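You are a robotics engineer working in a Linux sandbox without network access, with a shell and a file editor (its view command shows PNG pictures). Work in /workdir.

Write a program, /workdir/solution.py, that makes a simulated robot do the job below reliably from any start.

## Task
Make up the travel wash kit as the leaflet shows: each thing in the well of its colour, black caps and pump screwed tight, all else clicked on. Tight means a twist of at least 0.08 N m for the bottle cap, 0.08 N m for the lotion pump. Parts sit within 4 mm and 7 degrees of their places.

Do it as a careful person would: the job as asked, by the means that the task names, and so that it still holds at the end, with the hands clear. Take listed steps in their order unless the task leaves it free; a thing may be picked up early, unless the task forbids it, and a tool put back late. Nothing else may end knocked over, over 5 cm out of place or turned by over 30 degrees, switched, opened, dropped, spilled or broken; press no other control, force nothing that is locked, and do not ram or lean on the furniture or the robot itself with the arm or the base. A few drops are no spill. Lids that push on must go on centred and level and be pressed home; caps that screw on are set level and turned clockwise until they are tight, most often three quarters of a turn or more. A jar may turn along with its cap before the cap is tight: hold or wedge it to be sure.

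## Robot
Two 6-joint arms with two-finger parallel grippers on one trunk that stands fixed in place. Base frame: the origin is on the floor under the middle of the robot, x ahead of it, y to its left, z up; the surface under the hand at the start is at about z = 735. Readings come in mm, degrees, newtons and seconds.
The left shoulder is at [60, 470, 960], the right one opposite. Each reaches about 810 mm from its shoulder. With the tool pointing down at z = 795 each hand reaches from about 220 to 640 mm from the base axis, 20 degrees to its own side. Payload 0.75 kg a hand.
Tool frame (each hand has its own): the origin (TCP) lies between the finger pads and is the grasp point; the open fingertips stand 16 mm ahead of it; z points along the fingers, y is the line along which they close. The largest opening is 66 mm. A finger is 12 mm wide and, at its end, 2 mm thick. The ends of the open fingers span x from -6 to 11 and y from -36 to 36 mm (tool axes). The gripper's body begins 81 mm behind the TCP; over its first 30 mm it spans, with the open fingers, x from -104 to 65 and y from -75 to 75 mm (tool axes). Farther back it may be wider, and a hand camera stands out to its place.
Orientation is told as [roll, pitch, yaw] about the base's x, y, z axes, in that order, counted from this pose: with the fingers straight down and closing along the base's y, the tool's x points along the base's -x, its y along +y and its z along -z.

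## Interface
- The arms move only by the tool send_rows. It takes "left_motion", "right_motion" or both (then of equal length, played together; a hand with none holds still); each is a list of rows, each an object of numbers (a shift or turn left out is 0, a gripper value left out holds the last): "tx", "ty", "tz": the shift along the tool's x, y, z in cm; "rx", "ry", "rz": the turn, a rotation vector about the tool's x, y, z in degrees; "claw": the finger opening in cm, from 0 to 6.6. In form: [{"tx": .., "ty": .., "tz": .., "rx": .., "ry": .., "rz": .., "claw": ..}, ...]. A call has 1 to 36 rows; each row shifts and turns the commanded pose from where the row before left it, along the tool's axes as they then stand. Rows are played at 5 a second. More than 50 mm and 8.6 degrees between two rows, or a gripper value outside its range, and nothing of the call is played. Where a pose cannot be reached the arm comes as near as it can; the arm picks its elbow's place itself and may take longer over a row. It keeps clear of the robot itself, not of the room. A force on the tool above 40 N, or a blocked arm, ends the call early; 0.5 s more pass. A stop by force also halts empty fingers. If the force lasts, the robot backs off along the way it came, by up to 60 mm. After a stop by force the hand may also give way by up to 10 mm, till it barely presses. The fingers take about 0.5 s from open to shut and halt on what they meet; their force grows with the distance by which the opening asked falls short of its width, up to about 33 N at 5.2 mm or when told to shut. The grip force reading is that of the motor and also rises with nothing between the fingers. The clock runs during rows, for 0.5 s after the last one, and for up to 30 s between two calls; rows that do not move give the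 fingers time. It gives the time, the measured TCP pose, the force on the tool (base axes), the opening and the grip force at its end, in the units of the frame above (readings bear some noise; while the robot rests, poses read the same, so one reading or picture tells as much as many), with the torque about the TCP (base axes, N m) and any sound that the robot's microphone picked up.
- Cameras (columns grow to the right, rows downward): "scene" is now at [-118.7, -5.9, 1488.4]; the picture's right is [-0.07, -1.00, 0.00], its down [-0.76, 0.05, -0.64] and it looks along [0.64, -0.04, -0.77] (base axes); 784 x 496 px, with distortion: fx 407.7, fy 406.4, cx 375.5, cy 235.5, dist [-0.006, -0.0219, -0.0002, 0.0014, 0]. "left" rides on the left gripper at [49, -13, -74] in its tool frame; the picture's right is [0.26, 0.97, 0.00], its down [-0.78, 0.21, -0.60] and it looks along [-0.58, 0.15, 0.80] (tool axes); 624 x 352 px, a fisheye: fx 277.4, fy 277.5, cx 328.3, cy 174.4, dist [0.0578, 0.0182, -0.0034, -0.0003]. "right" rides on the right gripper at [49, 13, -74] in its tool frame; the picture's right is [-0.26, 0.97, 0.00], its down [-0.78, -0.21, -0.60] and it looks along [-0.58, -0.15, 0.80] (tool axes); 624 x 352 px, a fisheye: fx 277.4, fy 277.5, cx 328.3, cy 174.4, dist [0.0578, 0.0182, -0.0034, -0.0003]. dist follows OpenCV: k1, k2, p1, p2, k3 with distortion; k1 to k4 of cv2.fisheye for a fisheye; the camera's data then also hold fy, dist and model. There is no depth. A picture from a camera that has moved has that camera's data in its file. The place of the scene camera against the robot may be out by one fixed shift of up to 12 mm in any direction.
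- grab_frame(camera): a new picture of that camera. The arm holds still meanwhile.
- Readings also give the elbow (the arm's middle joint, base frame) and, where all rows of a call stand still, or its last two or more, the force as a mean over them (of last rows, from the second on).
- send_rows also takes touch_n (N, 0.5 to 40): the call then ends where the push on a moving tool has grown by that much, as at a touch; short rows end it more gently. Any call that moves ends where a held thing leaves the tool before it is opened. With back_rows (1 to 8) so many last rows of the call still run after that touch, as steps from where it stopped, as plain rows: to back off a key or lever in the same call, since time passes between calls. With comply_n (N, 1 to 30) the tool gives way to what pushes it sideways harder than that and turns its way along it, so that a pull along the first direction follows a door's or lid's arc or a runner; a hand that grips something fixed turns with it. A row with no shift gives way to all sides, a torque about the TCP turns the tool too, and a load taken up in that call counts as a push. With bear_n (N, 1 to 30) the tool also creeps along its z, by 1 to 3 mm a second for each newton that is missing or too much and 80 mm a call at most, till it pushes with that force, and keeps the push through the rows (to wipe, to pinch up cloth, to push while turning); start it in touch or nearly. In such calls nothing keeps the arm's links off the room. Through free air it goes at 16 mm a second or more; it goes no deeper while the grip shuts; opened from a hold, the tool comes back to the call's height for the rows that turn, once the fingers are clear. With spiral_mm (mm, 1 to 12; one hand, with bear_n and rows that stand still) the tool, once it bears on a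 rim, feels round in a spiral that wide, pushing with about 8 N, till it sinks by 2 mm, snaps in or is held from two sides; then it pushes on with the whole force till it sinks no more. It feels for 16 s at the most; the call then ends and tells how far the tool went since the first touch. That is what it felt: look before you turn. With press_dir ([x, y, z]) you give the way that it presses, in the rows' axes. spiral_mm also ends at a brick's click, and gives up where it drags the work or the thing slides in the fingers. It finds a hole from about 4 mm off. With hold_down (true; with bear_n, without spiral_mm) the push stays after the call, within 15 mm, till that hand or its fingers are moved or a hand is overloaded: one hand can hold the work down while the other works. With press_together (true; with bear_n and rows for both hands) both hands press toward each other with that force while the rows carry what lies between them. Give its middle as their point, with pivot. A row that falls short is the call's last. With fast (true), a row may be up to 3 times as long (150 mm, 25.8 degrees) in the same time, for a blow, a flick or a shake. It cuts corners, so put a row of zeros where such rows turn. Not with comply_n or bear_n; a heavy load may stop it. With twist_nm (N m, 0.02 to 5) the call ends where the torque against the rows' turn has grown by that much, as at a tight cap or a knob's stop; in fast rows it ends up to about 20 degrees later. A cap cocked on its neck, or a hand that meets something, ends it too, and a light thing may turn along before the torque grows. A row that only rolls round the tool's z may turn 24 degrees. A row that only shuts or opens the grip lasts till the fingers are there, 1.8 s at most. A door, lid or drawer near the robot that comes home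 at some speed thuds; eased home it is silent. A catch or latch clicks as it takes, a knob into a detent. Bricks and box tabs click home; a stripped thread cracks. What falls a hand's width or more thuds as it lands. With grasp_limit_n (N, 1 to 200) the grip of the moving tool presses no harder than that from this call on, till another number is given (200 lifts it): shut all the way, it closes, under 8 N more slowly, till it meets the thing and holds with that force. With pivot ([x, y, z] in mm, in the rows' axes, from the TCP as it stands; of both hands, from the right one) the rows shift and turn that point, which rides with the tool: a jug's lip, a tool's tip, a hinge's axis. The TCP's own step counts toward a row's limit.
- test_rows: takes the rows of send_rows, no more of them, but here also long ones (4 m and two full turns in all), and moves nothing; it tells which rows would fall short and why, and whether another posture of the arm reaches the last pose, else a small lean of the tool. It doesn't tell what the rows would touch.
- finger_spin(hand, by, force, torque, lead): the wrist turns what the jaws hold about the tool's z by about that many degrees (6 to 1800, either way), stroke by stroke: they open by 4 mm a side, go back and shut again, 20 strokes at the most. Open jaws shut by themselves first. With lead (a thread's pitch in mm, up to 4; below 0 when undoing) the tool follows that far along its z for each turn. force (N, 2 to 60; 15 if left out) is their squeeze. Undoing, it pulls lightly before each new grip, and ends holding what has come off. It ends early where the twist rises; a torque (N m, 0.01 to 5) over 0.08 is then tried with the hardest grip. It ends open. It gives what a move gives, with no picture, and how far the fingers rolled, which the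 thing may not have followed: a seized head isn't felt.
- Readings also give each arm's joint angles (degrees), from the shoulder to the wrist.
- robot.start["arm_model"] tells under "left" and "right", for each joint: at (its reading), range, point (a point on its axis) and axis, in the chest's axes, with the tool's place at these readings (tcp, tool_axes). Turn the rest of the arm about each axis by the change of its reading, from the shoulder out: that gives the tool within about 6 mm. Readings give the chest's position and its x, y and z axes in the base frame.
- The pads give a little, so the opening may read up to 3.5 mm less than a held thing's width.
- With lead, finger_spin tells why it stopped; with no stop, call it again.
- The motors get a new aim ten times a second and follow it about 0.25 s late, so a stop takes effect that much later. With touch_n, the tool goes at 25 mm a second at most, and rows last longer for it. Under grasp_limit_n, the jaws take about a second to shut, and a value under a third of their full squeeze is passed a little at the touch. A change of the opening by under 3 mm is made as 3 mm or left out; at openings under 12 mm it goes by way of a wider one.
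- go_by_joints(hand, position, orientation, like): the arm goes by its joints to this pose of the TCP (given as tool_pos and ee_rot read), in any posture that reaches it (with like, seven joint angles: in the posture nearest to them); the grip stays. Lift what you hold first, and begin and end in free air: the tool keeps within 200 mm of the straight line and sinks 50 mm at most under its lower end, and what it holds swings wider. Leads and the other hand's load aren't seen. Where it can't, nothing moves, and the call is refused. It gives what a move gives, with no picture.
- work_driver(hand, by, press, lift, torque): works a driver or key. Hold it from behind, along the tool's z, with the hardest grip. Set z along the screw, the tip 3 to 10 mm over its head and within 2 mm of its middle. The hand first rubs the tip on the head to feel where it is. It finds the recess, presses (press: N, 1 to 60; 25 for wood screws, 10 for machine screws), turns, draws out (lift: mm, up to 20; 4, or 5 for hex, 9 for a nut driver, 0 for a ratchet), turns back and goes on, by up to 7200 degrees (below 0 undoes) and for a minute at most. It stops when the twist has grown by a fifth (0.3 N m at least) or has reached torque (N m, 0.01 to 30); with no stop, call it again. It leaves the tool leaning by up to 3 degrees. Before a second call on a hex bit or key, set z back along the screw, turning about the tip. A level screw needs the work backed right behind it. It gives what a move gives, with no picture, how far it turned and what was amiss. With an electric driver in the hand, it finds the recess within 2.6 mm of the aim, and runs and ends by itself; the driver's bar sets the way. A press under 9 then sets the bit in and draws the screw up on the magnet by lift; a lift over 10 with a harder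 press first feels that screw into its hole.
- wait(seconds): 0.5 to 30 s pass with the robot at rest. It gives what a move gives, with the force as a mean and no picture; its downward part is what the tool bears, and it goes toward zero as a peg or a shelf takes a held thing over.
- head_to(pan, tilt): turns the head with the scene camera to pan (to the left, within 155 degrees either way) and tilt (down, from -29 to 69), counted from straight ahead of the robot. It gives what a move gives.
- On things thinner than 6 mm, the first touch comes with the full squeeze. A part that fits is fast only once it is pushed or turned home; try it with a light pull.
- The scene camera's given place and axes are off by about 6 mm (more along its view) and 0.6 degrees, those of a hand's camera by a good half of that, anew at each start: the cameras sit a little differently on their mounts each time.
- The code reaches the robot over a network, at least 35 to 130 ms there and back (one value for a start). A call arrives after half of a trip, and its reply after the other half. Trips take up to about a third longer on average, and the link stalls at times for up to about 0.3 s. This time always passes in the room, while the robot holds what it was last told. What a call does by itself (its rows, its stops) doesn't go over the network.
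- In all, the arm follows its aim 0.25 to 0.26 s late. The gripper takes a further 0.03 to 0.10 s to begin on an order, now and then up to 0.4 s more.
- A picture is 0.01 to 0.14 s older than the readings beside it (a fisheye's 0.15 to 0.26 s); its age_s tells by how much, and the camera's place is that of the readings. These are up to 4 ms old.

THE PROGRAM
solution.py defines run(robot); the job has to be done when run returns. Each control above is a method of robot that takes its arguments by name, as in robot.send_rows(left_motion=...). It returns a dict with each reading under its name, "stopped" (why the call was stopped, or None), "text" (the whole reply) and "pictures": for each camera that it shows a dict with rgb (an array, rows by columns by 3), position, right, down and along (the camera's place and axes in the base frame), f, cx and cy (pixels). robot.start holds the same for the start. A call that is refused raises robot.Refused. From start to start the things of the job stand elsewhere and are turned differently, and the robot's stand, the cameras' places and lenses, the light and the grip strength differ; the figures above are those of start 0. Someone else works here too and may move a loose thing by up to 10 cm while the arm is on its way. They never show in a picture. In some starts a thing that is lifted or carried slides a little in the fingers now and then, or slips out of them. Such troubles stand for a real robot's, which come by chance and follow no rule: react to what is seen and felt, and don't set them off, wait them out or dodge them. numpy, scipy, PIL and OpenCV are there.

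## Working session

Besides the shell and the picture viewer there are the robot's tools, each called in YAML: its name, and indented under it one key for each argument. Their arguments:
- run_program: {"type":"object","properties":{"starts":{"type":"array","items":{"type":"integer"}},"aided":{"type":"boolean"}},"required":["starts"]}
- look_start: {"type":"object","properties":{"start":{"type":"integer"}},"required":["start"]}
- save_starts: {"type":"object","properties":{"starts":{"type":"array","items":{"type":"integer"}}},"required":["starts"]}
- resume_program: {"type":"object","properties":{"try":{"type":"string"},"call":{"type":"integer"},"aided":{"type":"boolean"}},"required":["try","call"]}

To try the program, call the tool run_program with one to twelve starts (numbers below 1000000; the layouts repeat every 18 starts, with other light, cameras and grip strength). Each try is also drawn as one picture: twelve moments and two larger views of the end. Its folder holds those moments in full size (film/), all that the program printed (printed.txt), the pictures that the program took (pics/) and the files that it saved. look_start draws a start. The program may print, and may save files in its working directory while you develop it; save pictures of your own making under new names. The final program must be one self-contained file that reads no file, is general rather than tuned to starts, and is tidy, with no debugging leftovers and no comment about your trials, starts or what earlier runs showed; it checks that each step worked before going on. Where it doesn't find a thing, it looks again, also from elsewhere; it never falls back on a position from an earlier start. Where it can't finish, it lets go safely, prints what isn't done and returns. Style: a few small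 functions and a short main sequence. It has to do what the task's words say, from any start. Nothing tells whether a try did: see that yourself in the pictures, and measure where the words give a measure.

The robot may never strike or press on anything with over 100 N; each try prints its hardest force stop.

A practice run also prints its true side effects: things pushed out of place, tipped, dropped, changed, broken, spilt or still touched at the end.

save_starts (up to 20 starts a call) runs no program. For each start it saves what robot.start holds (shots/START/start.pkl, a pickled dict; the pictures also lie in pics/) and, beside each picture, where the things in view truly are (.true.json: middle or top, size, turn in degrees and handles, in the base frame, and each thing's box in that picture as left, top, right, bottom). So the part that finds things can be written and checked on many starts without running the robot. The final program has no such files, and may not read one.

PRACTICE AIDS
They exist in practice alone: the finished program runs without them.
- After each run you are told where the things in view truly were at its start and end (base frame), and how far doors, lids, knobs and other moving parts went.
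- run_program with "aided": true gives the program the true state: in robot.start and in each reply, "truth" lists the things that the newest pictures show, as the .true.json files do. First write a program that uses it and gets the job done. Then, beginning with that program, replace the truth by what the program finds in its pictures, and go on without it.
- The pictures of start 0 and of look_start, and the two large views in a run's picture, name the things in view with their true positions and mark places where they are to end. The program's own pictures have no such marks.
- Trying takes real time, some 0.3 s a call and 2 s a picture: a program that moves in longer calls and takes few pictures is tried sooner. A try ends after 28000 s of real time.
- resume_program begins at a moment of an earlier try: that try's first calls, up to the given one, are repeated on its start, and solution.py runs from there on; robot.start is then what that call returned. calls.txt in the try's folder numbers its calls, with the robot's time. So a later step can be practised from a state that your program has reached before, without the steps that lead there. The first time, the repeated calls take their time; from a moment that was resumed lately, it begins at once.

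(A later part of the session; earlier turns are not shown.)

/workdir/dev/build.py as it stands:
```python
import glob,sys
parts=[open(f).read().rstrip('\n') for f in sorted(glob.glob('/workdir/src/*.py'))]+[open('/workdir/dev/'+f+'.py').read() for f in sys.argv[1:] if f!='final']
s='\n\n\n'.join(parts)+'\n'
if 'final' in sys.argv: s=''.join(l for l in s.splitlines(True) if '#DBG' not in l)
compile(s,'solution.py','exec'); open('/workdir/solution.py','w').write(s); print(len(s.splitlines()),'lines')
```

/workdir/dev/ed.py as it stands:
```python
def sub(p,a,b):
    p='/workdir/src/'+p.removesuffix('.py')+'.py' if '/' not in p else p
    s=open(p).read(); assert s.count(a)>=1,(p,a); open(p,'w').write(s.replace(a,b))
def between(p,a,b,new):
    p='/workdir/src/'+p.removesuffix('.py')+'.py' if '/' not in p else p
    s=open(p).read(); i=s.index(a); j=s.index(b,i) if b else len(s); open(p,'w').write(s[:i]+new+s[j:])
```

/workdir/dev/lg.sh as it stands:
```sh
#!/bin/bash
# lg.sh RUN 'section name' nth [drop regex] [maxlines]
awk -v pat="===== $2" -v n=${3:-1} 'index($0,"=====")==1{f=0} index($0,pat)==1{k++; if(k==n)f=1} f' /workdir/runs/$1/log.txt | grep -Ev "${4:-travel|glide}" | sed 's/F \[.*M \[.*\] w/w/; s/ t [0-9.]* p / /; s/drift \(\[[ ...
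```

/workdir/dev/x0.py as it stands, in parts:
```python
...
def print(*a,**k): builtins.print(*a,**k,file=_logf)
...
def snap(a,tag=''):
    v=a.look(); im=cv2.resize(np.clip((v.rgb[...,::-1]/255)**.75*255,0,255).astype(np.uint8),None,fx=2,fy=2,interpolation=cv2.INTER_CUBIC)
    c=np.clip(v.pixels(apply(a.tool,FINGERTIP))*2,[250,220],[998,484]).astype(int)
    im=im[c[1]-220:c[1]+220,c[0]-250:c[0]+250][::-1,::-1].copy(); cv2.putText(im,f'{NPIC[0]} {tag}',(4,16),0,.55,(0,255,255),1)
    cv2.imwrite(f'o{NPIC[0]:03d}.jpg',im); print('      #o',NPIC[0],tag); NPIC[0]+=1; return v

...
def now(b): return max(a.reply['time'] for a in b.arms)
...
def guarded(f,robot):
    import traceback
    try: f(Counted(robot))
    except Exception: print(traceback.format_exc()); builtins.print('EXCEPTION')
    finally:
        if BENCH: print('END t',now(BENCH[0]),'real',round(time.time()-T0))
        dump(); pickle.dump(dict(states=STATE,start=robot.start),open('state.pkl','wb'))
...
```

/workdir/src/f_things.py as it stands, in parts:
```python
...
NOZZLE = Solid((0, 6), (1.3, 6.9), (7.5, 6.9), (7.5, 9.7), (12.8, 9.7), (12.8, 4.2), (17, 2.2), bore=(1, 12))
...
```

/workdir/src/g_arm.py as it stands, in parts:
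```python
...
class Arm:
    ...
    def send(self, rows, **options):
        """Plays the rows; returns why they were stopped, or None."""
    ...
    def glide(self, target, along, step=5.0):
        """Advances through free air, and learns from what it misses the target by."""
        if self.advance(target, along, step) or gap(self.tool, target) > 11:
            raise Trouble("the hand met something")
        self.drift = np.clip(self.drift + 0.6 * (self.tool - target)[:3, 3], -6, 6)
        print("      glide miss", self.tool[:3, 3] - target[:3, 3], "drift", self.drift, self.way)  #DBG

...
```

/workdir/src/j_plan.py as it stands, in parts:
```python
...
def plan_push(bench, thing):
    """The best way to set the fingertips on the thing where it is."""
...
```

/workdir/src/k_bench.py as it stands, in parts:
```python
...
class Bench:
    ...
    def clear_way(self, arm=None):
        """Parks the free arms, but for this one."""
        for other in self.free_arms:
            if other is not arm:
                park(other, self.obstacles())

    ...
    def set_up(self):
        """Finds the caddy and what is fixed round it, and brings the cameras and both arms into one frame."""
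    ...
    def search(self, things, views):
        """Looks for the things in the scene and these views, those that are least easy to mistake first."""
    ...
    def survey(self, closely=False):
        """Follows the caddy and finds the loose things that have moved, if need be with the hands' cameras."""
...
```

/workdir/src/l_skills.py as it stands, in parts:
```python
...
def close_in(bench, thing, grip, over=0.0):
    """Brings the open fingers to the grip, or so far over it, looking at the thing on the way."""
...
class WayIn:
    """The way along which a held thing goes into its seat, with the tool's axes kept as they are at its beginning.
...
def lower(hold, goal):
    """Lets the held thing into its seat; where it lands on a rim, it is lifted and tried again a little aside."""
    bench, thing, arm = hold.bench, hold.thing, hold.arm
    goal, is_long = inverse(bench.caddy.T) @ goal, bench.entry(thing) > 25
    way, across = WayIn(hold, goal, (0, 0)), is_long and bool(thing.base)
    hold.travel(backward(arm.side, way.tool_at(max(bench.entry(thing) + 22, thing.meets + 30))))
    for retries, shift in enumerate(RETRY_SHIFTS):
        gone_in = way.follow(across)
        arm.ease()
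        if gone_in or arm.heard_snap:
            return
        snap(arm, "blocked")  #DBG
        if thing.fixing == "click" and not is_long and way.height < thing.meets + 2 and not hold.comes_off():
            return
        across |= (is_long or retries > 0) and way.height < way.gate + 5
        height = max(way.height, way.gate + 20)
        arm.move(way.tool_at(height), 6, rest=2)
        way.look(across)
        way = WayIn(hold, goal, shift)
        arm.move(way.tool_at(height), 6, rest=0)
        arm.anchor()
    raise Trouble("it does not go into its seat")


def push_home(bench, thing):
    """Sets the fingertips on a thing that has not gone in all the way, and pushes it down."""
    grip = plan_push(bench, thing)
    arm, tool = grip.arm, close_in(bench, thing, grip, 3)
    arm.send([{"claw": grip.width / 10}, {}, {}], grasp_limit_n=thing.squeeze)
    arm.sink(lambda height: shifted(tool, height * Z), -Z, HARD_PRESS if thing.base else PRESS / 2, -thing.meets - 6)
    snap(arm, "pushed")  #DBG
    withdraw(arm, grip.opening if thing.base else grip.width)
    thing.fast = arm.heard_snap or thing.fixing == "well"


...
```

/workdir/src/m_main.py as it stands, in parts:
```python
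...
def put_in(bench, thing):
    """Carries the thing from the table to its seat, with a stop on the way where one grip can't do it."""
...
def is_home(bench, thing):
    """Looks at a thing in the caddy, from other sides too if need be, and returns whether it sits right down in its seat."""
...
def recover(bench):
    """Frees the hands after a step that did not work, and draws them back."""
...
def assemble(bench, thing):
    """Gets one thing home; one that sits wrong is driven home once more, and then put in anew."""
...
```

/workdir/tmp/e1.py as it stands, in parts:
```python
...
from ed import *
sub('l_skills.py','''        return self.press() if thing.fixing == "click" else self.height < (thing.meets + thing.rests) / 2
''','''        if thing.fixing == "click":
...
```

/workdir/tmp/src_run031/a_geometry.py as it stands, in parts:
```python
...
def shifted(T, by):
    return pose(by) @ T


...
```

View /workdir/tmp/m1.png

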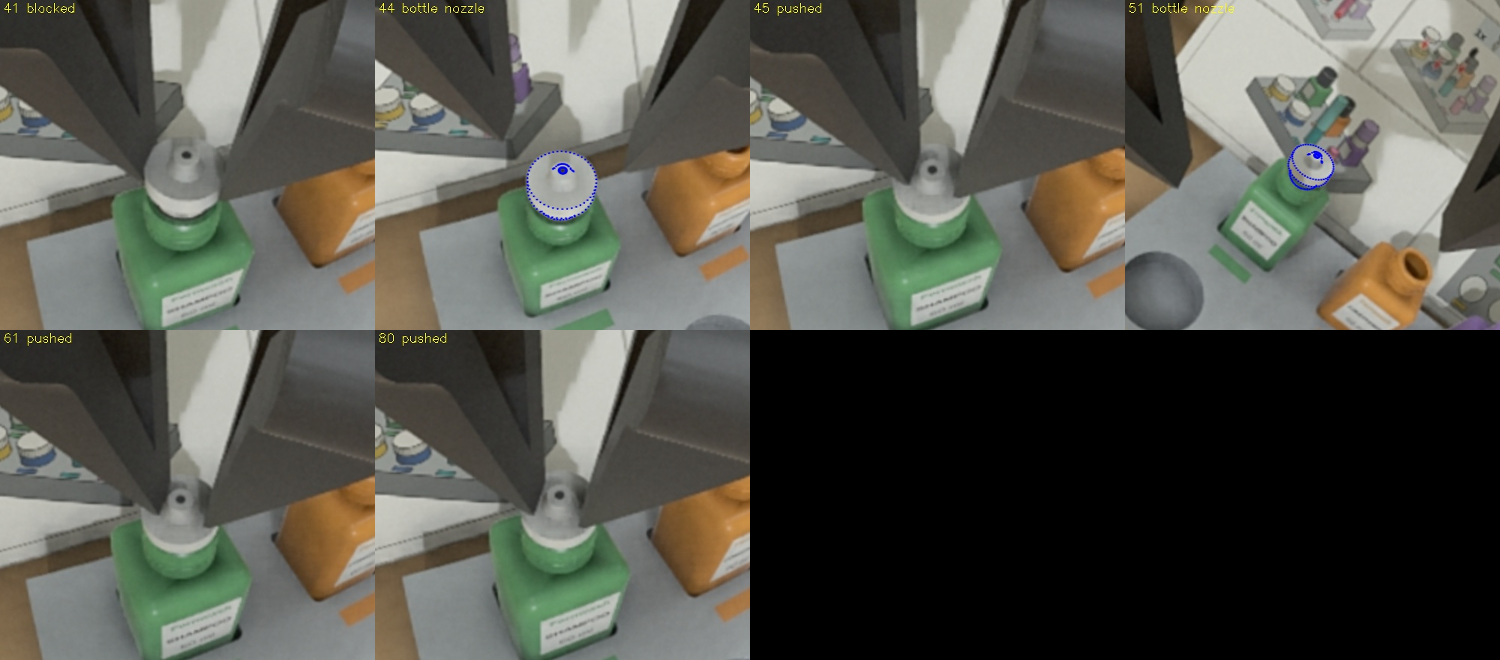

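View /workdir/tmp/m.png

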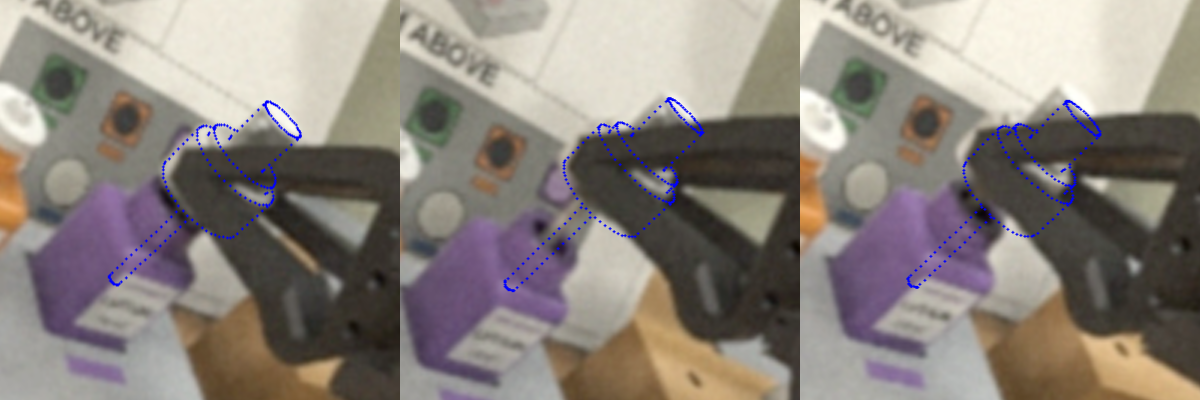

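```bash
cd /workdir && python3 - <<'P'
import glob,re,collections
for d in sorted(glob.glob('runs/02[6-9]_*')+glob.glob('runs/032_*')):
    L=open(d+'/log.txt').read().split('\n'); pushed=False; out=[]
    for i,l in enumerate(L):
        if l.startswith('====='): pushed=False
        if 'pushed' in l and '#o' in l: pushed=True
        if 'INSPECT' in l and ('nozzle' in l or pushed) and 'TRUTH' in L[i+1]:
            m=re.search(r'INSPECT (.*) (True|False) \[(.*)\] (\S+)',l)
            tt=[(z,t) for z,t in re.findall(r', ([\d.]+)\] y\S+ t(\d+)',L[i+1]) if float(z)>780]
            out.append(f"{m[1][-6:]}{'P' if pushed else ''} z{float(m[3].split()[2]):.1f}/t{m[4]}=>"+','.join(f'{z[:3]}/{t}' for z,t in tt))
    if any('P z' in o for o in out): print(d[5:],' | '.join(out[:1]+out[1:][-3:]))
P
bash dev/lg.sh 032_start121 'bottle nozzle' 2 'glide|travel|caddy \[|down 0.0' 140 | cut -c1-150 | tail -32
```

```text
026_start57 nozzle z0.2/t0.4=>819/0 | nozzleP z-0.0/t0.3=>819/1
028_start60 nozzle z-0.2/t0.9=>819/0 | h headP z1.7/t2.2=>834/1
028_start61 nozzle z1.0/t3.3=>820/6 | nozzle z0.3/t2.3=>820/4,820/6 | ot lidP z-0.3/t0.3=>785/0,785/0 | h headP z0.9/t2.2=>834/2
028_start62 nozzleP z0.1/t2.2=>820/4 | nozzle z0.1/t0.7=>820/1,820/3
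028_start63 nozzleP z2.1/t1.2=>823/7 | nozzleP z2.8/t5.6=>823/7 | nozzleP z0.1/t1.8=>820/6 | h headP z1.2/t1.7=>834/2
028_start64 nozzleP z0.2/t2.4=>820/3 | nozzleP z0.8/t4.4=>820/2,821/8
028_start65 nozzle z0.2/t0.4=>820/0 | h headP z3.2/t1.5=>834/2 | h headP z0.6/t0.7=>834/2 |  coverP z-1.7/t0.6=>
028_start66 nozzleP z0.8/t3.7=>820/6 | h headP z4.5/t1.9=> | h headP z4.5/t1.9=> | h headP z4.5/t1.9=>
028_start67 nozzleP z0.3/t1.7=>820/2 | nozzle z-0.0/t0.6=>820/3,820/2 | h headP z1.2/t2.2=>834/1
029_start69 nozzleP z0.5/t2.7=>820/3 | nozzle z0.0/t0.3=>820/2,820/1
029_start70 nozzleP z-0.1/t1.6=>820/3 | nozzleP z0.7/t4.0=>820/3,820/6
029_start71 nozzle z1.3/t0.8=>821/1 | nozzle z0.6/t1.2=>820/1,821/1 | ot lidP z0.1/t0.6=>785/0
029_start72 nozzleP z0.7/t0.3=>820/4 | nozzle z0.0/t0.1=>820/3,819/0
029_start73 nozzleP z1.5/t0.5=>821/1 | nozzleP z1.2/t0.9=>821/1 | nozzleP z1.0/t0.9=>821/1 | nozzleP z0.3/t2.2=>821/2
032_start113 nozzleP z2.6/t5.1=>824/10 | nozzleP z2.9/t9.8=>823/11 | nozzle z-0.0/t0.5=>823/6,819/0 | h headP z2.3/t5.1=>834/3
032_start121 nozzle z0.9/t1.9=>820/1 | nozzleP z0.6/t3.9=>820/1,821/7 |  coverP z-1.9/t1.7=>839/0
032_start123 nozzle z0.6/t1.0=>820/0 | nozzle z-0.2/t1.4=>820/0,820/3 | ot lidP z-0.6/t0.2=>785/0
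032_start127 nozzle z0.3/t0.7=>820/1 | nozzleP z0.5/t3.1=>820/0,820/4
 see conditioner bottle [ 0.51 -0.62 -0.12] [-0.69 0.24 -0.4 ] 0.76 243 ^o 65
 down 0.5 [ 528.98 -126.64 841.58] err [-0.11 0.95 6.73] [ 0.21 -0.32 -0.17] w 17.8 31.9 
 down 1.0 [ 528.97 -126.42 841.38] err [-0.12 1.17 6.54] [ 0.11 -0.5 -0.12] w 17.8 32.0 
 down 1.8 [ 529.68 -127.14 840.86] err [0.59 0.45 6.01] [ 0.2 -0.44 -0.05] w 17.8 32.3 
 down 0.6 [ 529.88 -127.36 840.83] err [0.8 0.23 5.99] [ 0.24 -0.52 0.14] w 17.8 31.7 
 down 1.4 [ 529.88 -127.36 840.74] err [0.8 0.23 5.89] [ 0.12 -0.59 0.18] w 17.8 32.0 
 down 2.3 [ 529.77 -127.04 840.63] err [0.69 0.55 5.79] [ 0.33 -0.59 0.14] w 17.8 32.7 
 down 3.5 [ 529.26 -127.52 839.84] err [0.18 0.07 4.99] [ 0.15 -0.69 0.19] w 17.8 32.0 
 down 4.5 [ 529.05 -127.29 838.87] err [-0.04 0.3 4.02] [ 0.27 -0.4 -0.16] w 17.8 32.2 
 down 5.6 [ 529.24 -127.27 838.35] err [0.15 0.32 3.5 ] [ 0.47 -0.51 -0.08] w 17.8 31.9 
 down 7.0 [ 529.43 -127.56 837.44] err [0.35 0.03 2.6 ] [ 0.41 -0.54 -0.06] w 17.8 31.6 
 down 8.1 [ 529.33 -127.57 837.24] err [0.25 0.02 2.4 ] [ 0.22 -0.65 0.09] w 17.8 32.2 
 #o 66 blocked
 PULL changed 0.08139534883720931 86
 down 0.7 [ 530.73 -126.7 838.21] err [1.39 0.78 0.57] [ 0.34 -0.49 0.1 ] w 17.8 32.1 
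 down 1.5 [ 530.73 -126.68 838.22] err [1.39 0.8 0.58] [ 0.31 -0.51 0.01] w 17.8 32.1 
 see bottle nozzle [-0.7 0.15 1.46] [ 0.3 -0.71 -0. ] 0.87 108 ^o 67
 see bottle nozzle [-1.45 0.31 2.15] [ 0.36 -0.87 0. ] 0.83 113 ^o 68
 see bottle nozzle [-0.87 0.53 1.64] [ 0.51 -1.28 0. ] 0.87 116 ^o 69
 down 0.6 [ 536.49 -120.55 844.66] err [ 1.43 1.4 -0.14] [ 0.29 -0.45 0.15] w 10.9 0.8 
 down 1.4 [ 536.18 -120.83 843.65] err [ 1.12 1.12 -1.15] [ 0.35 -0.54 0.07] w 10.9 0.0 
 down 1.9 [ 535.67 -121.32 843.45] err [ 0.61 0.63 -1.35] [ 0.35 -0.53 0.07] w 10.9 0.8 
 down 3.0 [ 533.97 -122.53 843.56] err [-1.09 -0.58 -1.24] [ 0.31 -0.31 0.1 ] w 10.9 0.3 
 down 4.4 [ 534.48 -122.16 843.57] err [-0.58 -0.21 -1.22] [ 0.19 -0.15 0.08] w 10.9 0.1 
 down 6.1 [ 535.07 -121.42 842.56] err [ 0.01 0.52 -2.24] [ 0.29 -0.45 0.07] w 10.9 0.3 
 TEXT 526 heard: snap
 down 7.2 [ 534.94 -121.5 841.23] err [-0.13 0.45 -3.57] [ 0.51 -0.41 0.13] w 10.9 0.1 
 #o 70 pushed
 see conditioner bottle [-0.78 0.64 -0.09] [0.44 0.06 0.5 ] 0.85 79 ^o 71
 see bottle nozzle [-0.11 -0.18 0.58] [ 1.78 -3.28 -0.03] 0.79 113 ^o 72
 INSPECT bottle nozzle True [-0.11 -0.18 0.58] 3.9
 TRUTH bottle nozzl [536.0, -55.0, 820.0] y-99.0 t1; bottle nozzl [538.0, -121.0, 821.0] y9.0 t7;
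```

```bash
cd /workdir && python3 - <<'P'
import sys; sys.path.insert(0,'dev')
from ed import *
sub('l_skills','''        across |= (is_long or retries > 0) and way.height < way.gate + 5
''','''        across |= (is_long or retries > 0 and thing.fixing == "screw") and way.height < way.gate + 5
''')
between('l_skills','def push_home(','''    arm.send([{"claw": grip.width / 10}''','''def push_home(bench, thing):
    """Sets the fingertips on a thing that has not gone in all the way, toward its higher side, and pushes it down."""
    grip = plan_push(bench, thing)
    arm, tool = grip.arm, close_in(bench, thing, grip, 3)
    along_tips = np.cross(Z, tool[:3, 1])
    tool = shifted(tool, -along_tips * np.clip(70 * along_tips @ thing.T[:3, 2], -4, 4) * (thing.shape.high < 20))
    arm.glide(shifted(tool, 2 * Z), -Z)
''')
P
cat > dev/x16.py <<'P'
_init=WayIn.__init__
def init(s,hold,goal,shift): _init(s,hold,goal,(OFF[0],0) if hold.thing.shape is NOZZLE and shift==(0,0) else shift)
WayIn.__init__=init; OFF=[0.7]
def whole(robot):
    b=Bench(robot); b.set_up()
    for t in b.things[:2]: assemble(b,t)
    for k,t in enumerate(b.things[3:5]):
        print('=====',t.name,'t',now(b)); OFF[0]=(0.7,-0.7)[k]
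        for _ in range(3):
            try: b.survey(); put_in(b,t); break
            except Trouble as e: print(e); recover(b)
        for n in range(3):
            try:
                is_home(b,t); print('STEP',n)
                if n<2: push_home(b,t)
            except Trouble as e: print(e); recover(b)
    b.clear_way()
def run(robot): guarded(whole,robot)
P
python3 dev/build.py x0 x16; cat dev/t1.py | head -30; python3 dev/t1.py '03[12]_*' 2>&1 | cut -c1-200 | head -60
```

```text
2195 lines
import sys,re; sys.path.insert(0,'/workdir/dev')
from off import *
np.set_printoptions(precision=1,suppress=True,linewidth=200)
SH=[(0,0),(0, 0), (1, 0), (-1, 0), (0.5, 0.9), (-0.5, -0.9), (2, 0), (-2, 0), (0, 0)]
rows=[]
for run in sorted(sum((glob.glob('/workdir/runs/'+a) for a in sys.argv[1:]),[])):
    try: V,D=pickle.load(open(run+'/views.pkl','rb')); LOG=pickle.load(open(run+'/log.pkl','rb'))
    except Exception: continue
    downs=[l for l in LOG if 'down' in l[0]]; di=-1; k=-1; sec=''; att=0; first=True; cur=None
    for l in open(run+'/log.txt'):
        if l.startswith('====='): sec=l
        if '^o' in l:
            k+=1
            if D[k][1]=='toothbrush head': head=D[k][2]
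        if 'gripped' in l: att=0; first=True; cur=None
        if 'blocked' in l and '#o' in l: att+=1; first=True; cur=None
        if 'plan' in l: final='True' in l
        if l.strip().startswith('down'):
            di+=1
            if 'brush cover' in sec and final:
                d=downs[di][1]; tool=forward(d['side'],d['q']); tg=d['target']; s=SH[min(att,8)]
                shift=2.4*(s[0]*np.cross(Z,tg[:3,1])+s[1]*tg[:3,1]); seat=apply(head,-5.7*Z)
                m=apply(inverse(head),apply(tool@inverse(tg),seat+shift))
                if first and m[2]>45: cur=[run[-2:],att,m,m]; rows.append(cur)
                first=False
                if cur: cur[3]=m
for r in rows: print(r[0],r[1],r[2],'PASS' if r[3][2]<45 else 'BLOCK',r[3])
00 0 [ 0.5 -1.4 55.9] PASS [-0.8 -0.4 -5.7]
01 0 [-0.6 -1.4 53.5] PASS [-0.1  0.1 -6.3]
02 0 [ 0.4 -1.8 54.6] PASS [ 0.   0.7 -6.8]
03 0 [-0.5 -1.2 54.9] PASS [-0.8  0.7 -6.3]
05 0 [-0.8 -0.9 57. ] BLOCK [-1.1 -0.3 56.9]
05 1 [-0.7 -2.1 55.6] PASS [-1.1  0.7 -6.6]
09 0 [ 0.2 -1.8 53.6] PASS [ 0.3  0.7 -6.9]
93 0 [-0.6 -1.  56.3] PASS [ 0.4  1.1 -7. ]
94 0 [-1.1 -0.9 56. ] BLOCK [ 0.3 -0.3 55.9]
94 1 [ 0.7 -1.1 56. ] BLOCK [-0.4 -0.7 55.9]
94 2 [-0.3 -3.4 56.7] BLOCK [-0.6 -2.8 56.5]
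94 3 [-1.   0.7 53.1] PASS [-0.4  3.4 -6.9]
96 0 [-0.5 -1.8 53.6] PASS [-0.6  0.6 -7.4]
97 0 [ 0.  -1.1 56.3] BLOCK [-0.5 -0.7 55.9]
97 1 [-0.2 -1.  56. ] BLOCK [-1.3  0.3 55.9]
97 2 [-0.2 -3.7 55.8] BLOCK [-0.2 -1.6 55.3]
97 3 [-0.4  1.  54.4] PASS [-1.   3.4 -7.2]
98 0 [-0.2 -2.  55.3] PASS [-0.5  0.3 -7.1]
99 0 [-0.2 -1.4 56.8] BLOCK [-1.2 -0.9 56.3]
99 1 [ 0.6 -1.2 52.9] PASS [-1.2  0.6 -7.2]
10 1 [-0.5 -1.8 54.4] PASS [ 0.2  0.4 -7. ]
13 0 [-0.4 -1.7 56.6] BLOCK [ 0.3 -1.  55.9]
13 1 [-0.3 -1.4 56.3] BLOCK [ 0.5  0.4 55.9]
13 2 [ 0.1 -3.  56. ] BLOCK [ 0.6 -0.8 55.6]
13 3 [-0.1  1.1 56.8] BLOCK [-0.   1.  56.6]
13 4 [-2.6 -2.7 56.1] BLOCK [-2.2 -2.3 55.5]
13 5 [ 1.7  0.8 56.9] BLOCK [ 1.6  1.7 56.4]
13 0 [-0.6 -1.7 56.3] BLOCK [-0.2 -0.3 55.8]
13 1 [-0.4 -0.9 56. ] BLOCK [-0.5 -0.2 56. ]
13 2 [ 0.4 -4.  56.3] BLOCK [ 0.3 -2.  55.8]
13 3 [-1.6 -1.4 55.7] BLOCK [-2.3  0.2 55.2]
13 4 [-1.4 -3.9 56.4] BLOCK [-2.4 -2.6 56.3]
13 5 [ 1.9  0.5 56.5] BLOCK [ 0.5  1.4 56.3]
13 0 [ 0.8 -1.4 53.4] PASS [-0.6  0.6 -7.6]
17 0 [-1.3 -1.7 56.2] BLOCK [-1.6 -0.9 55.9]
17 1 [-1.7 -1.4 57.1] BLOCK [-1.7 -0.9 56.2]
17 2 [ 0.8 -3.9 56.4] BLOCK [-0.1 -2.9 56. ]
17 3 [-1.9  0.5 54.2] PASS [-2.6  2.9 -6.4]
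21 0 [ 0.3 -1.9 54. ] PASS [ 0.6  0.5 -3.8]
23 0 [-0.3 -1.8 54. ] PASS [-0.8  1.1 -6.9]
27 0 [-0.1 -1.1 56. ] BLOCK [ 0.4  0.6 55.5]
27 1 [-0.7 -2.4 55.1] PASS [-1.1  0.9 -7.3]
```

```bash
cd /workdir && python3 - <<'P'
import glob,re
import numpy as np
for name in ('lotion pump','brush cover'):
  for d in sorted(glob.glob('runs/03[12]_*')):
    L=[l for l in open(d+'/log.txt').read().split('\n') if '^o' not in l]; out=[]; held=False; sec=''
    for i,l in enumerate(L):
        if l.startswith('====='): sec=l; held=False
        if name not in sec: continue
        if '  plan' in l: held='True' in l
        if 'strokes' in l or 'snap' in l: held=False
        if held and 'blocked' in l: out.append('B')
        if held and f'see {name}' in l and L[i-1].startswith('   travel') and 'caddy [' in L[i-2]:
            if 'SLID' in L[i+2]: l=L[i+1]; out.append('S')
            v=np.array(list(map(float,re.search(r'\[(.*?)\]',l)[1].split())))
            out.append('%.0f,%.0f,%.0f'%tuple(v))
    print(name[:5],d[-3:],' '.join(out).replace('-0','0')[:150])
P
```

```text
lotio 100 -2,-1,-1 S -1,-1,1 1,0,0 1,0,-1
lotio 101 -2,-1,-1 -2,-2,-1 -2,-1,-1 -2,-1,-1
lotio 102 -1,-1,-2 -1,-2,-1 -2,-1,-1 -2,-1,-1
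lotio 103 -3,0,-1 -2,0,-1 -2,0,-1 -2,-1,0
lotio 105 -1,0,-1 -1,0,-1 -1,-1,-1 -1,0,-1
lotio 109 S -1,-4,-2 0,-1,1 1,-1,0 2,-1,0
lotio t93 -1,0,0 -1,0,0 -1,0,0 -1,0,-1
lotio t94 1,-1,-1 S -2,-1,2 B S 3,1,1 -1,1,0 S 1,2,2 0,0,0 1,0,0 B -1,0,0 0,-1,0 0,0,0
lotio t96 -1,-1,-1 0,-1,-1 -1,-2,0 -1,-2,-1
lotio t97 -2,0,-1 S 0,-1,0 B S 1,3,0 0,0,0 -1,-2,-3 B 0,0,0 0,0,0 S 1,1,-1 B 0,-1,5 0,0,4 0,0,2 0,0,3 0,1,4 B 0,-4,0 S 2,4,3 B 0,-5,-3 -1,-4,-3 0,-1,0
lotio t98 -1,0,0 0,0,1 -1,0,0 0,0,-1
lotio t99 -1,-1,-1 -1,-1,0 -1,-1,-1 -1,-1,-1
lotio 110 0,-1,3 0,0,1 0,0,3 1,0,2 B 0,0,3 1,-1,2 1,-1,2
lotio 113 -2,0,0 -2,0,-1 -2,-1,-1 -2,-1,-1
lotio 117 -2,-1,-1 -2,-1,-1 -2,-1,-1 -1,-1,-1
lotio 121 -2,-1,0 -2,0,0 -2,0,0 -1,-1,0 B -2,-1,0 -2,-4,-1 -2,-6,-4
lotio 123 -2,-1,-1 -1,0,-1 -1,-1,-1 -1,-1,-1
lotio 127 0,0,-2 -1,-2,-1 0,-2,-1 0,-2,-1
brush 100 0,1,0 0,0,-1
brush 101 -1,0,1 0,0,1
brush 102 0,2,2 0,2,2
brush 103 0,0,0 0,1,1
brush 105 -1,0,0 -1,0,1 B -1,0,1 -1,-1,0 -1,0,1
brush 109 S 1,0,-2 1,0,0
brush t93 S 0,1,-2 0,0,1
brush t94 S 0,0,0 0,0,-1 B -1,0,0 -1,0,0 0,0,-1 B -1,0,-1 -1,0,-1 0,1,0 B -1,0,0 0,0,0 0,0,0
brush t96 0,0,0 0,-1,0
brush t97 0,0,0 1,1,-1 B 1,1,0 1,0,0 1,1,-1 B 1,1,0 1,0,0 1,0,-1 B 1,1,0 2,0,0 1,0,-1
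brush t98 -1,0,1 -1,1,1
brush t99 -1,0,0 -1,1,0 B -1,1,0 -1,1,0 -1,1,-1
brush 110 1,1,1 B 1,1,1 S -1,-1,-2 1,1,0
brush 113 1,1,0 1,0,0 B 0,0,-1 1,0,-1 1,0,0 B 1,1,0 0,1,-1 1,0,-1 B 0,0,-1 1,0,0 1,1,0 B 1,1,1 1,2,-1 1,1,-1 B 1,1,0 1,1,0 1,1,0 B 1,1,1 -1,-2,-2 1,1,0 1,1,-1 B
brush 117 0,0,-1 0,1,0 B 0,1,1 1,0,1 1,1,0 B 1,1,0 1,1,0 1,0,0 B 1,0,1 1,0,1 1,1,0
brush 121 -1,0,1 -1,0,1
brush 123 0,0,2 -2,-1,1
brush 127 S 0,0,-1 0,0,0 B S 0,0,-2 S 0,0,-1 0,0,0
```

run_program:
  starts: [113,102,97,99]
  aided: true

```text
start 113: the program ran to its end; ended at 685 s after 446 calls; force stops 0; side effects: none; picture: runs/033_start113/film.png
truly, at the start (base frame, mm): wash kit caddy middle [502.0, 42.0, 751.0], turned -91.0 degrees; shampoo bottle middle [487.0, 232.0, 774.0], turned -165.0 degrees; conditioner bottle middle [542.0, 296.0, 774.0], turned -58.0 degrees; lotion bottle middle [307.0, 297.0, 774.0], turned -65.0 degrees; day cream pot middle [394.0, -113.0, 750.0], turned 116.0 degrees; night cream pot middle [347.0, -246.0, 750.0], turned 59.0 degrees; toothbrush handle middle [310.0, 73.0, 770.0], turned 63.0 degrees; lip balm middle [318.0, -324.0, 766.0], turned -74.0 degrees; bottle nozzle middle [389.0, 138.0, 743.0], turned 52.0 degrees; bottle cap middle [311.0, -106.0, 747.0], turned -50.0 degrees; bottle nozzle middle [401.0, 245.0, 743.0], turned -107.0 degrees; bottle cap middle [701.0, 323.0, 747.0], turned -101.0 degrees; pot lid middle [400.0, 354.0, 740.0], turned -43.0 degrees; pot lid middle [299.0, 162.0, 740.0], turned 41.0 degrees; lotion pump middle [662.0, -260.0, 750.0], turned 126.0 degrees; pump cover middle [381.0, -38.0, 747.0], turned -106.0 degrees
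truly, at the end (base frame, mm): wash kit caddy middle [501.0, 42.0, 751.0], turned -90.0 degrees; shampoo bottle middle [537.0, 107.0, 780.0], turned -90.0 degrees; conditioner bottle middle [536.0, 42.0, 780.0], turned -90.0 degrees; lotion bottle middle [307.0, 297.0, 774.0], turned -65.0 degrees; day cream pot middle [394.0, -113.0, 750.0], turned 116.0 degrees; night cream pot middle [347.0, -246.0, 750.0], turned 59.0 degrees; toothbrush handle middle [310.0, 73.0, 770.0], turned 63.0 degrees; lip balm middle [318.0, -324.0, 766.0], turned -74.0 degrees; bottle nozzle middle [537.0, 107.0, 819.0], turned 60.0 degrees; bottle cap middle [311.0, -106.0, 747.0], turned -50.0 degrees; bottle nozzle middle [536.0, 42.0, 819.0], turned -63.0 degrees; bottle cap middle [701.0, 323.0, 747.0], turned -101.0 degrees; pot lid middle [400.0, 354.0, 740.0], turned -43.0 degrees; pot lid middle [299.0, 162.0, 740.0], turned 41.0 degrees; lotion pump middle [662.0, -260.0, 750.0], turned 126.0 degrees; pump cover middle [381.0, -38.0, 747.0], turned -106.0 degrees

start 102: the program ran to its end; ended at 774 s after 491 calls; force stops 1, the hardest at 42 N; side effects: none; picture: runs/033_start102/film.png
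truly, at the start (base frame, mm): wash kit caddy middle [502.0, -24.0, 751.0], turned -89.0 degrees; shampoo bottle middle [674.0, 275.0, 774.0], turned 138.0 degrees; conditioner bottle middle [304.0, 285.0, 774.0], turned -66.0 degrees; lotion bottle middle [389.0, 306.0, 774.0], turned 97.0 degrees; day cream pot middle [371.0, 21.0, 750.0], turned 45.0 degrees; night cream pot middle [304.0, 84.0, 750.0], turned 8.0 degrees; toothbrush handle middle [394.0, 166.0, 770.0], turned 64.0 degrees; lip balm middle [293.0, -173.0, 766.0], turned 88.0 degrees; bottle nozzle middle [568.0, 208.0, 743.0], turned 0.0 degrees; bottle cap middle [473.0, 309.0, 747.0], turned -165.0 degrees; bottle nozzle middle [391.0, 362.0, 743.0], turned 178.0 degrees; bottle cap middle [390.0, 87.0, 747.0], turned -4.0 degrees; pot lid middle [600.0, 396.0, 740.0], turned 56.0 degrees; pot lid middle [529.0, 371.0, 740.0], turned 100.0 degrees; lotion pump middle [390.0, -209.0, 750.0], turned 161.0 degrees; pump cover middle [470.0, -196.0, 747.0], turned -59.0 degrees
truly, at the end (base frame, mm): wash kit caddy middle [502.0, -24.0, 751.0], turned -89.0 degrees; shampoo bottle middle [534.0, 44.0, 780.0], turned 92.0 degrees; conditioner bottle middle [535.0, -23.0, 780.0], turned 91.0 degrees; lotion bottle middle [389.0, 306.0, 774.0], turned 97.0 degrees; day cream pot middle [371.0, 21.0, 750.0], turned 45.0 degrees; night cream pot middle [304.0, 84.0, 750.0], turned 8.0 degrees; toothbrush handle middle [394.0, 166.0, 770.0], turned 64.0 degrees; lip balm middle [293.0, -173.0, 766.0], turned 88.0 degrees; bottle nozzle middle [534.0, 44.0, 819.0], turned -18.0 degrees; bottle cap middle [473.0, 309.0, 747.0], turned -165.0 degrees; bottle nozzle middle [535.0, -23.0, 819.0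], turned 162.0 degrees; bottle cap middle [390.0, 87.0, 747.0], turned -4.0 degrees; pot lid middle [600.0, 396.0, 740.0], turned 56.0 degrees; pot lid middle [529.0, 371.0, 740.0], turned 100.0 degrees; lotion pump middle [390.0, -209.0, 750.0], turned 161.0 degrees; pump cover middle [470.0, -196.0, 747.0], turned -59.0 degrees

start 97: the program ran to its end; ended at 723 s after 464 calls; force stops 1, the hardest at 40 N; side effects: none; picture: runs/033_start97/film.png
truly, at the start (base frame, mm): wash kit caddy middle [487.0, -14.0, 751.0], turned -90.0 degrees; shampoo bottle middle [413.0, 153.0, 774.0], turned -171.0 degrees; conditioner bottle middle [436.0, 288.0, 774.0], turned -7.0 degrees; lotion bottle middle [537.0, 162.0, 774.0], turned 12.0 degrees; day cream pot middle [323.0, -221.0, 750.0], turned -45.0 degrees; night cream pot middle [532.0, 267.0, 750.0], turned -109.0 degrees; toothbrush handle middle [288.0, -277.0, 770.0], turned 39.0 degrees; lip balm middle [287.0, 148.0, 766.0], turned 132.0 degrees; bottle nozzle middle [615.0, 248.0, 743.0], turned -11.0 degrees; bottle cap middle [384.0, 90.0, 747.0], turned 68.0 degrees; bottle nozzle middle [463.0, 353.0, 743.0], turned 107.0 degrees; bottle cap middle [353.0, -52.0, 747.0], turned 52.0 degrees; pot lid middle [664.0, 381.0, 740.0], turned 90.0 degrees; pot lid middle [686.0, 266.0, 740.0], turned -16.0 degrees; lotion pump middle [506.0, -168.0, 750.0], turned 10.0 degrees; pump cover middle [635.0, -260.0, 747.0], turned 170.0 degrees
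truly, at the end (base frame, mm): wash kit caddy middle [487.0, -15.0, 751.0], turned -90.0 degrees; shampoo bottle middle [521.0, 51.0, 780.0], turned -90.0 degrees; conditioner bottle middle [521.0, -15.0, 780.0], turned -93.0 degrees; lotion bottle middle [537.0, 162.0, 774.0], turned 12.0 degrees; day cream pot middle [323.0, -221.0, 750.0], turned -45.0 degrees; night cream pot middle [532.0, 267.0, 750.0], turned -109.0 degrees; toothbrush handle middle [288.0, -277.0, 770.0], turned 39.0 degrees; lip balm middle [287.0, 148.0, 766.0], turned 132.0 degrees; bottle nozzle middle [521.0, -15.0, 819.0], turned -25.0 degrees; bottle cap middle [292.0, 83.0, 747.0], turned 63.0 degrees; bottle nozzle middle [521.0, 51.0, 819.0], turned 44.0 degrees; bottle cap middle [353.0, -52.0, 747.0], turned 52.0 degrees; pot lid middle [664.0, 381.0, 740.0], turned 90.0 degrees; pot lid middle [686.0, 266.0, 740.0], turned -16.0 degrees; lotion pump middle [506.0, -168.0, 750.0], turned 10.0 degrees; pump cover middle [635.0, -260.0, 747.0], turned 170.0 degrees

start 99: the program ran to its end; ended at 711 s after 485 calls; force stops 0; side effects: none; picture: runs/033_start99/film.png
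truly, at the start (base frame, mm): wash kit caddy middle [456.0, -82.0, 751.0], turned -90.0 degrees; shampoo bottle middle [648.0, 226.0, 774.0], turned 18.0 degrees; conditioner bottle middle [396.0, 226.0, 774.0], turned 79.0 degrees; lotion bottle middle [328.0, -46.0, 774.0], turned -20.0 degrees; day cream pot middle [410.0, -260.0, 750.0], turned 173.0 degrees; night cream pot middle [379.0, 127.0, 750.0], turned 60.0 degrees; toothbrush handle middle [488.0, 77.0, 770.0], turned 40.0 degrees; lip balm middle [361.0, -187.0, 766.0], turned -149.0 degrees; bottle nozzle middle [294.0, -100.0, 743.0], turned 39.0 degrees; bottle cap middle [306.0, 279.0, 747.0], turned -153.0 degrees; bottle nozzle middle [359.0, 62.0, 743.0], turned -154.0 degrees; bottle cap middle [577.0, 235.0, 747.0], turned -150.0 degrees; pot lid middle [436.0, 320.0, 740.0], turned -109.0 degrees; pot lid middle [513.0, 230.0, 740.0], turned 156.0 degrees; lotion pump middle [299.0, -194.0, 750.0], turned 100.0 degrees; pump cover middle [365.0, -350.0, 747.0], turned -11.0 degrees
truly, at the end (base frame, mm): wash kit caddy middle [456.0, -83.0, 751.0], turned -91.0 degrees; shampoo bottle middle [491.0, -16.0, 780.0], turned 89.0 degrees; conditioner bottle middle [490.0, -83.0, 780.0], turned 89.0 degrees; lotion bottle middle [328.0, -46.0, 774.0], turned -20.0 degrees; day cream pot middle [410.0, -260.0, 750.0], turned 173.0 degrees; night cream pot middle [379.0, 127.0, 750.0], turned 60.0 degrees; toothbrush handle middle [488.0, 77.0, 770.0], turned 40.0 degrees; lip balm middle [361.0, -187.0, 766.0], turned -149.0 degrees; bottle nozzle middle [491.0, -16.0, 819.0], turned 56.0 degrees; bottle cap middle [306.0, 279.0, 747.0], turned -153.0 degrees; bottle nozzle middle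 [490.0, -83.0, 819.0], turned -146.0 degrees; bottle cap middle [577.0, 235.0, 747.0], turned -150.0 degrees; pot lid middle [436.0, 320.0, 740.0], turned -109.0 degrees; pot lid middle [513.0, 230.0, 740.0], turned 156.0 degrees; lotion pump middle [299.0, -194.0, 750.0], turned 100.0 degrees; pump cover middle [365.0, -350.0, 747.0], turned -11.0 degrees
```

```bash
cd /workdir
cat > dev/t4.py <<'P'
import glob,re,sys
for d in sorted(glob.glob('/workdir/runs/'+sys.argv[1]+'_*')):
    L=open(d+'/log.txt').read().split('\n'); out=''; last=''; sec=''
    for i,l in enumerate(L):
        if l.startswith('====='): sec=l; out+=('\n'+d[-3:])*('nozzle' in l)
        if 'nozzle' not in sec: continue
        if m:=re.match(r'\s+down ([\d.]+).* F \[(.*?)\] M',l): last=f'{float(m[1]):.0f}/{float(m[2].split()[2]):.0f}'
        if 'heard: snap' in l: out+=' snap@'+last
        if '#o' in l: out+=' '+l.split()[-1]+'@'+last
        if re.match('[a-z]',l): out+=' ['+l+']'
        if 'INSPECT' in l:
            m=re.search(r'INSPECT (.*) (True|False) \[(.*)\] (\S+)',l)
            tt=[(z,t) for z,t in re.findall(r', ([\d.]+)\] y\S+ t(\d+)',L[i+1]) if float(z)>780]
            out+=f" z{float(m[3].split()[2]):.1f}/t{m[4]}=>"+','.join(f'{z[1:3]}/{t}' for z,t in tt)
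    print(out,end='')
P
python3 dev/t4.py 033
```

```text
102 blocked@8/18 z3.9/t1.1=>23/1 z3.2/t0.9=>23/1 z3.4/t1.2=>23/1 snap@12/26 pushed@14/29 z0.4/t3.7=>20/6 pushed@15/37 z-0.0/t0.3=>19/0
102 snap@7/18 z-0.1/t0.4=>19/0,20/0 pushed@15/4 z-0.1/t0.8=>19/0,19/0 pushed@14/34 z-0.1/t0.7=>19/0,19/0
113 snap@6/16 z-0.5/t0.3=>19/0 pushed@16/28 z-0.4/t0.3=>19/0 pushed@15/33 z-0.4/t0.5=>19/0
113 snap@5/15 z-0.0/t0.6=>19/0,19/0 pushed@15/35 z-0.1/t0.9=>19/0,19/0 pushed@14/35 z-0.2/t0.6=>19/0,19/0
t97 snap@7/17 z0.2/t0.4=>19/0 pushed@12/5 z-0.0/t0.8=>19/0 pushed@15/39 z-0.3/t0.4=>19/0
t97 snap@2/13 z0.1/t0.2=>20/0,19/0 pushed@15/38 z-0.2/t0.4=>19/0,19/0 pushed@15/31 z-0.0/t0.3=>19/1,19/0
t99 snap@5/12 z0.8/t3.7=>20/4 pushed@15/35 z0.0/t0.7=>19/0 pushed@15/36 z0.2/t1.0=>19/0
t99 blocked@8/20 z3.7/t0.3=>19/0,23/0 z3.5/t0.9=>19/0,23/0 z3.5/t1.0=>19/0,23/0 snap@8/24 pushed@10/23 z1.1/t4.9=>19/0,21/9 pushed@15/34 z-0.1/t1.0=>19/0,19/0
```

```bash
cd /workdir && python3 - <<'P'
import re
for d in ('033_start99','033_start102'):
    out=''
    for l in open(f'runs/{d}/log.txt'):
        if m:=re.match(r'\s+down ([\d.]+).* err \[(.*?)\].* F \[(.*?)\] M',l): out+=f' {float(m[1]):.0f}:{float(m[2].split()[2]):.1f}'
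        elif 'STEP' in l or '=====' in l: out=''
        elif 'pushed' in l: print(d[-3:],out); out=''
P
python3 - <<'P'
import glob,re,collections
import numpy as np
o=collections.defaultdict(list)
for d in glob.glob('/workdir/runs/03[012]_*'):
    L=open(d+'/log.txt').read().split('\n')
    for i,l in enumerate(L):
        m=re.search(r'INSPECT (.*) True \[(.*)\] (\S+)',l)
        if m and any(x.startswith(('=====','END')) for x in L[i+1:i+3]): o[m[1].split()[-1] if 'cover' not in m[1] else m[1]].append((float(m[3]),*map(float,m[2].split())))
for k,v in o.items():
    v=np.array(v); print(k,len(v),'tilt',np.sort(v[:,0])[-6:],'z',np.percentile(v[:,3],[0,10,50,90,100]).round(1))
P
```

```text
t99  0:-0.0 0:-0.0 1:-0.3 1:-1.1 2:-1.2 3:-1.2 5:-1.3 6:-1.4 8:-1.6 10:-1.7 11:-1.7 13:-1.8 15:-1.8
t99  0:-0.2 0:-0.1 1:-0.4 1:-0.8 2:-0.8 3:-0.8 5:-0.9 6:-1.0 8:-1.0 10:-1.1 12:-1.1 13:-1.2 15:-1.3
t99  0:0.2 0:0.1 1:0.1 2:-0.0 3:-0.1 4:-1.9 5:-1.9 7:-2.0 8:-2.0 10:-3.5
t99  0:-0.4 0:-0.3 1:-0.5 2:-0.8 3:-1.0 4:-0.8 5:-0.8 7:-0.9 9:-1.7 10:-2.4 11:-2.4 13:-2.4 15:-2.5
102  0:-0.8 0:-0.2 1:-0.6 2:-1.4 3:-1.3 4:-1.6 6:-1.7 7:-1.8 9:-2.0 11:-2.2 12:-2.5 14:-4.3
102  0:0.6 0:-0.1 1:-0.3 1:-0.4 2:-0.4 3:-0.4 5:-0.4 7:-0.6 8:-1.2 10:-1.3 11:-1.3 13:-1.4 15:-1.4
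102  0:0.1 1:0.3 2:0.3 2:0.2 4:-0.1 5:-0.1 7:-0.3 8:-0.5 10:-0.6 12:-0.8 14:-0.8 15:-0.2
102  0:0.7 1:0.1 1:-0.7 2:-0.7 3:-0.5 4:-0.6 6:-0.6 8:-0.6 10:-0.8 11:-0.8 13:-1.0 14:-1.1
bottle 84 tilt [1.8 1.8 2.  2.  2.  2.5] z [-1.8 -1.3 -0.8 -0.3 -0.2]
nozzle 54 tilt [4.2 4.5 4.5 4.6 4.7 4.7] z [-0.4 -0.1  0.3  1.   1.5]
pump 27 tilt [1.6 1.7 1.7 1.7 2.1 2.9] z [-1.3 -0.8 -0.4  0.   0.1]
cap 108 tilt [0.8 0.9 0.9 1.  1.  1.1] z [-1.5 -0.2  0.3  0.5  0.8]
pump cover 51 tilt [1.2 1.2 1.2 1.4 1.5 1.9] z [-0.6 -0.4 -0.2  0.   0.1]
pot 55 tilt [1.1 1.2 1.3 1.6 1.7 2.1] z [-0.   0.2  0.6  0.9  1.1]
handle 28 tilt [2.  2.2 2.4 2.5 2.7 2.7] z [-2.4 -2.1 -1.6 -1.  -0.9]
balm 50 tilt [1.2 1.2 1.2 1.3 1.4 1.5] z [-0.   0.4  0.7  0.9  1.9]
lid 101 tilt [0.6 0.6 0.6 0.7 0.7 0.8] z [-0.7 -0.6 -0.2  0.   1.6]
head 28 tilt [2.1 2.2 2.8 2.9 3.5 5.1] z [-0.8  0.1  0.7  1.9  2.3]
brush cover 49 tilt [1.8 1.8 1.9 1.9 1.9 1.9] z [-2.3 -1.9 -1.3 -0.7 -0.4]
```

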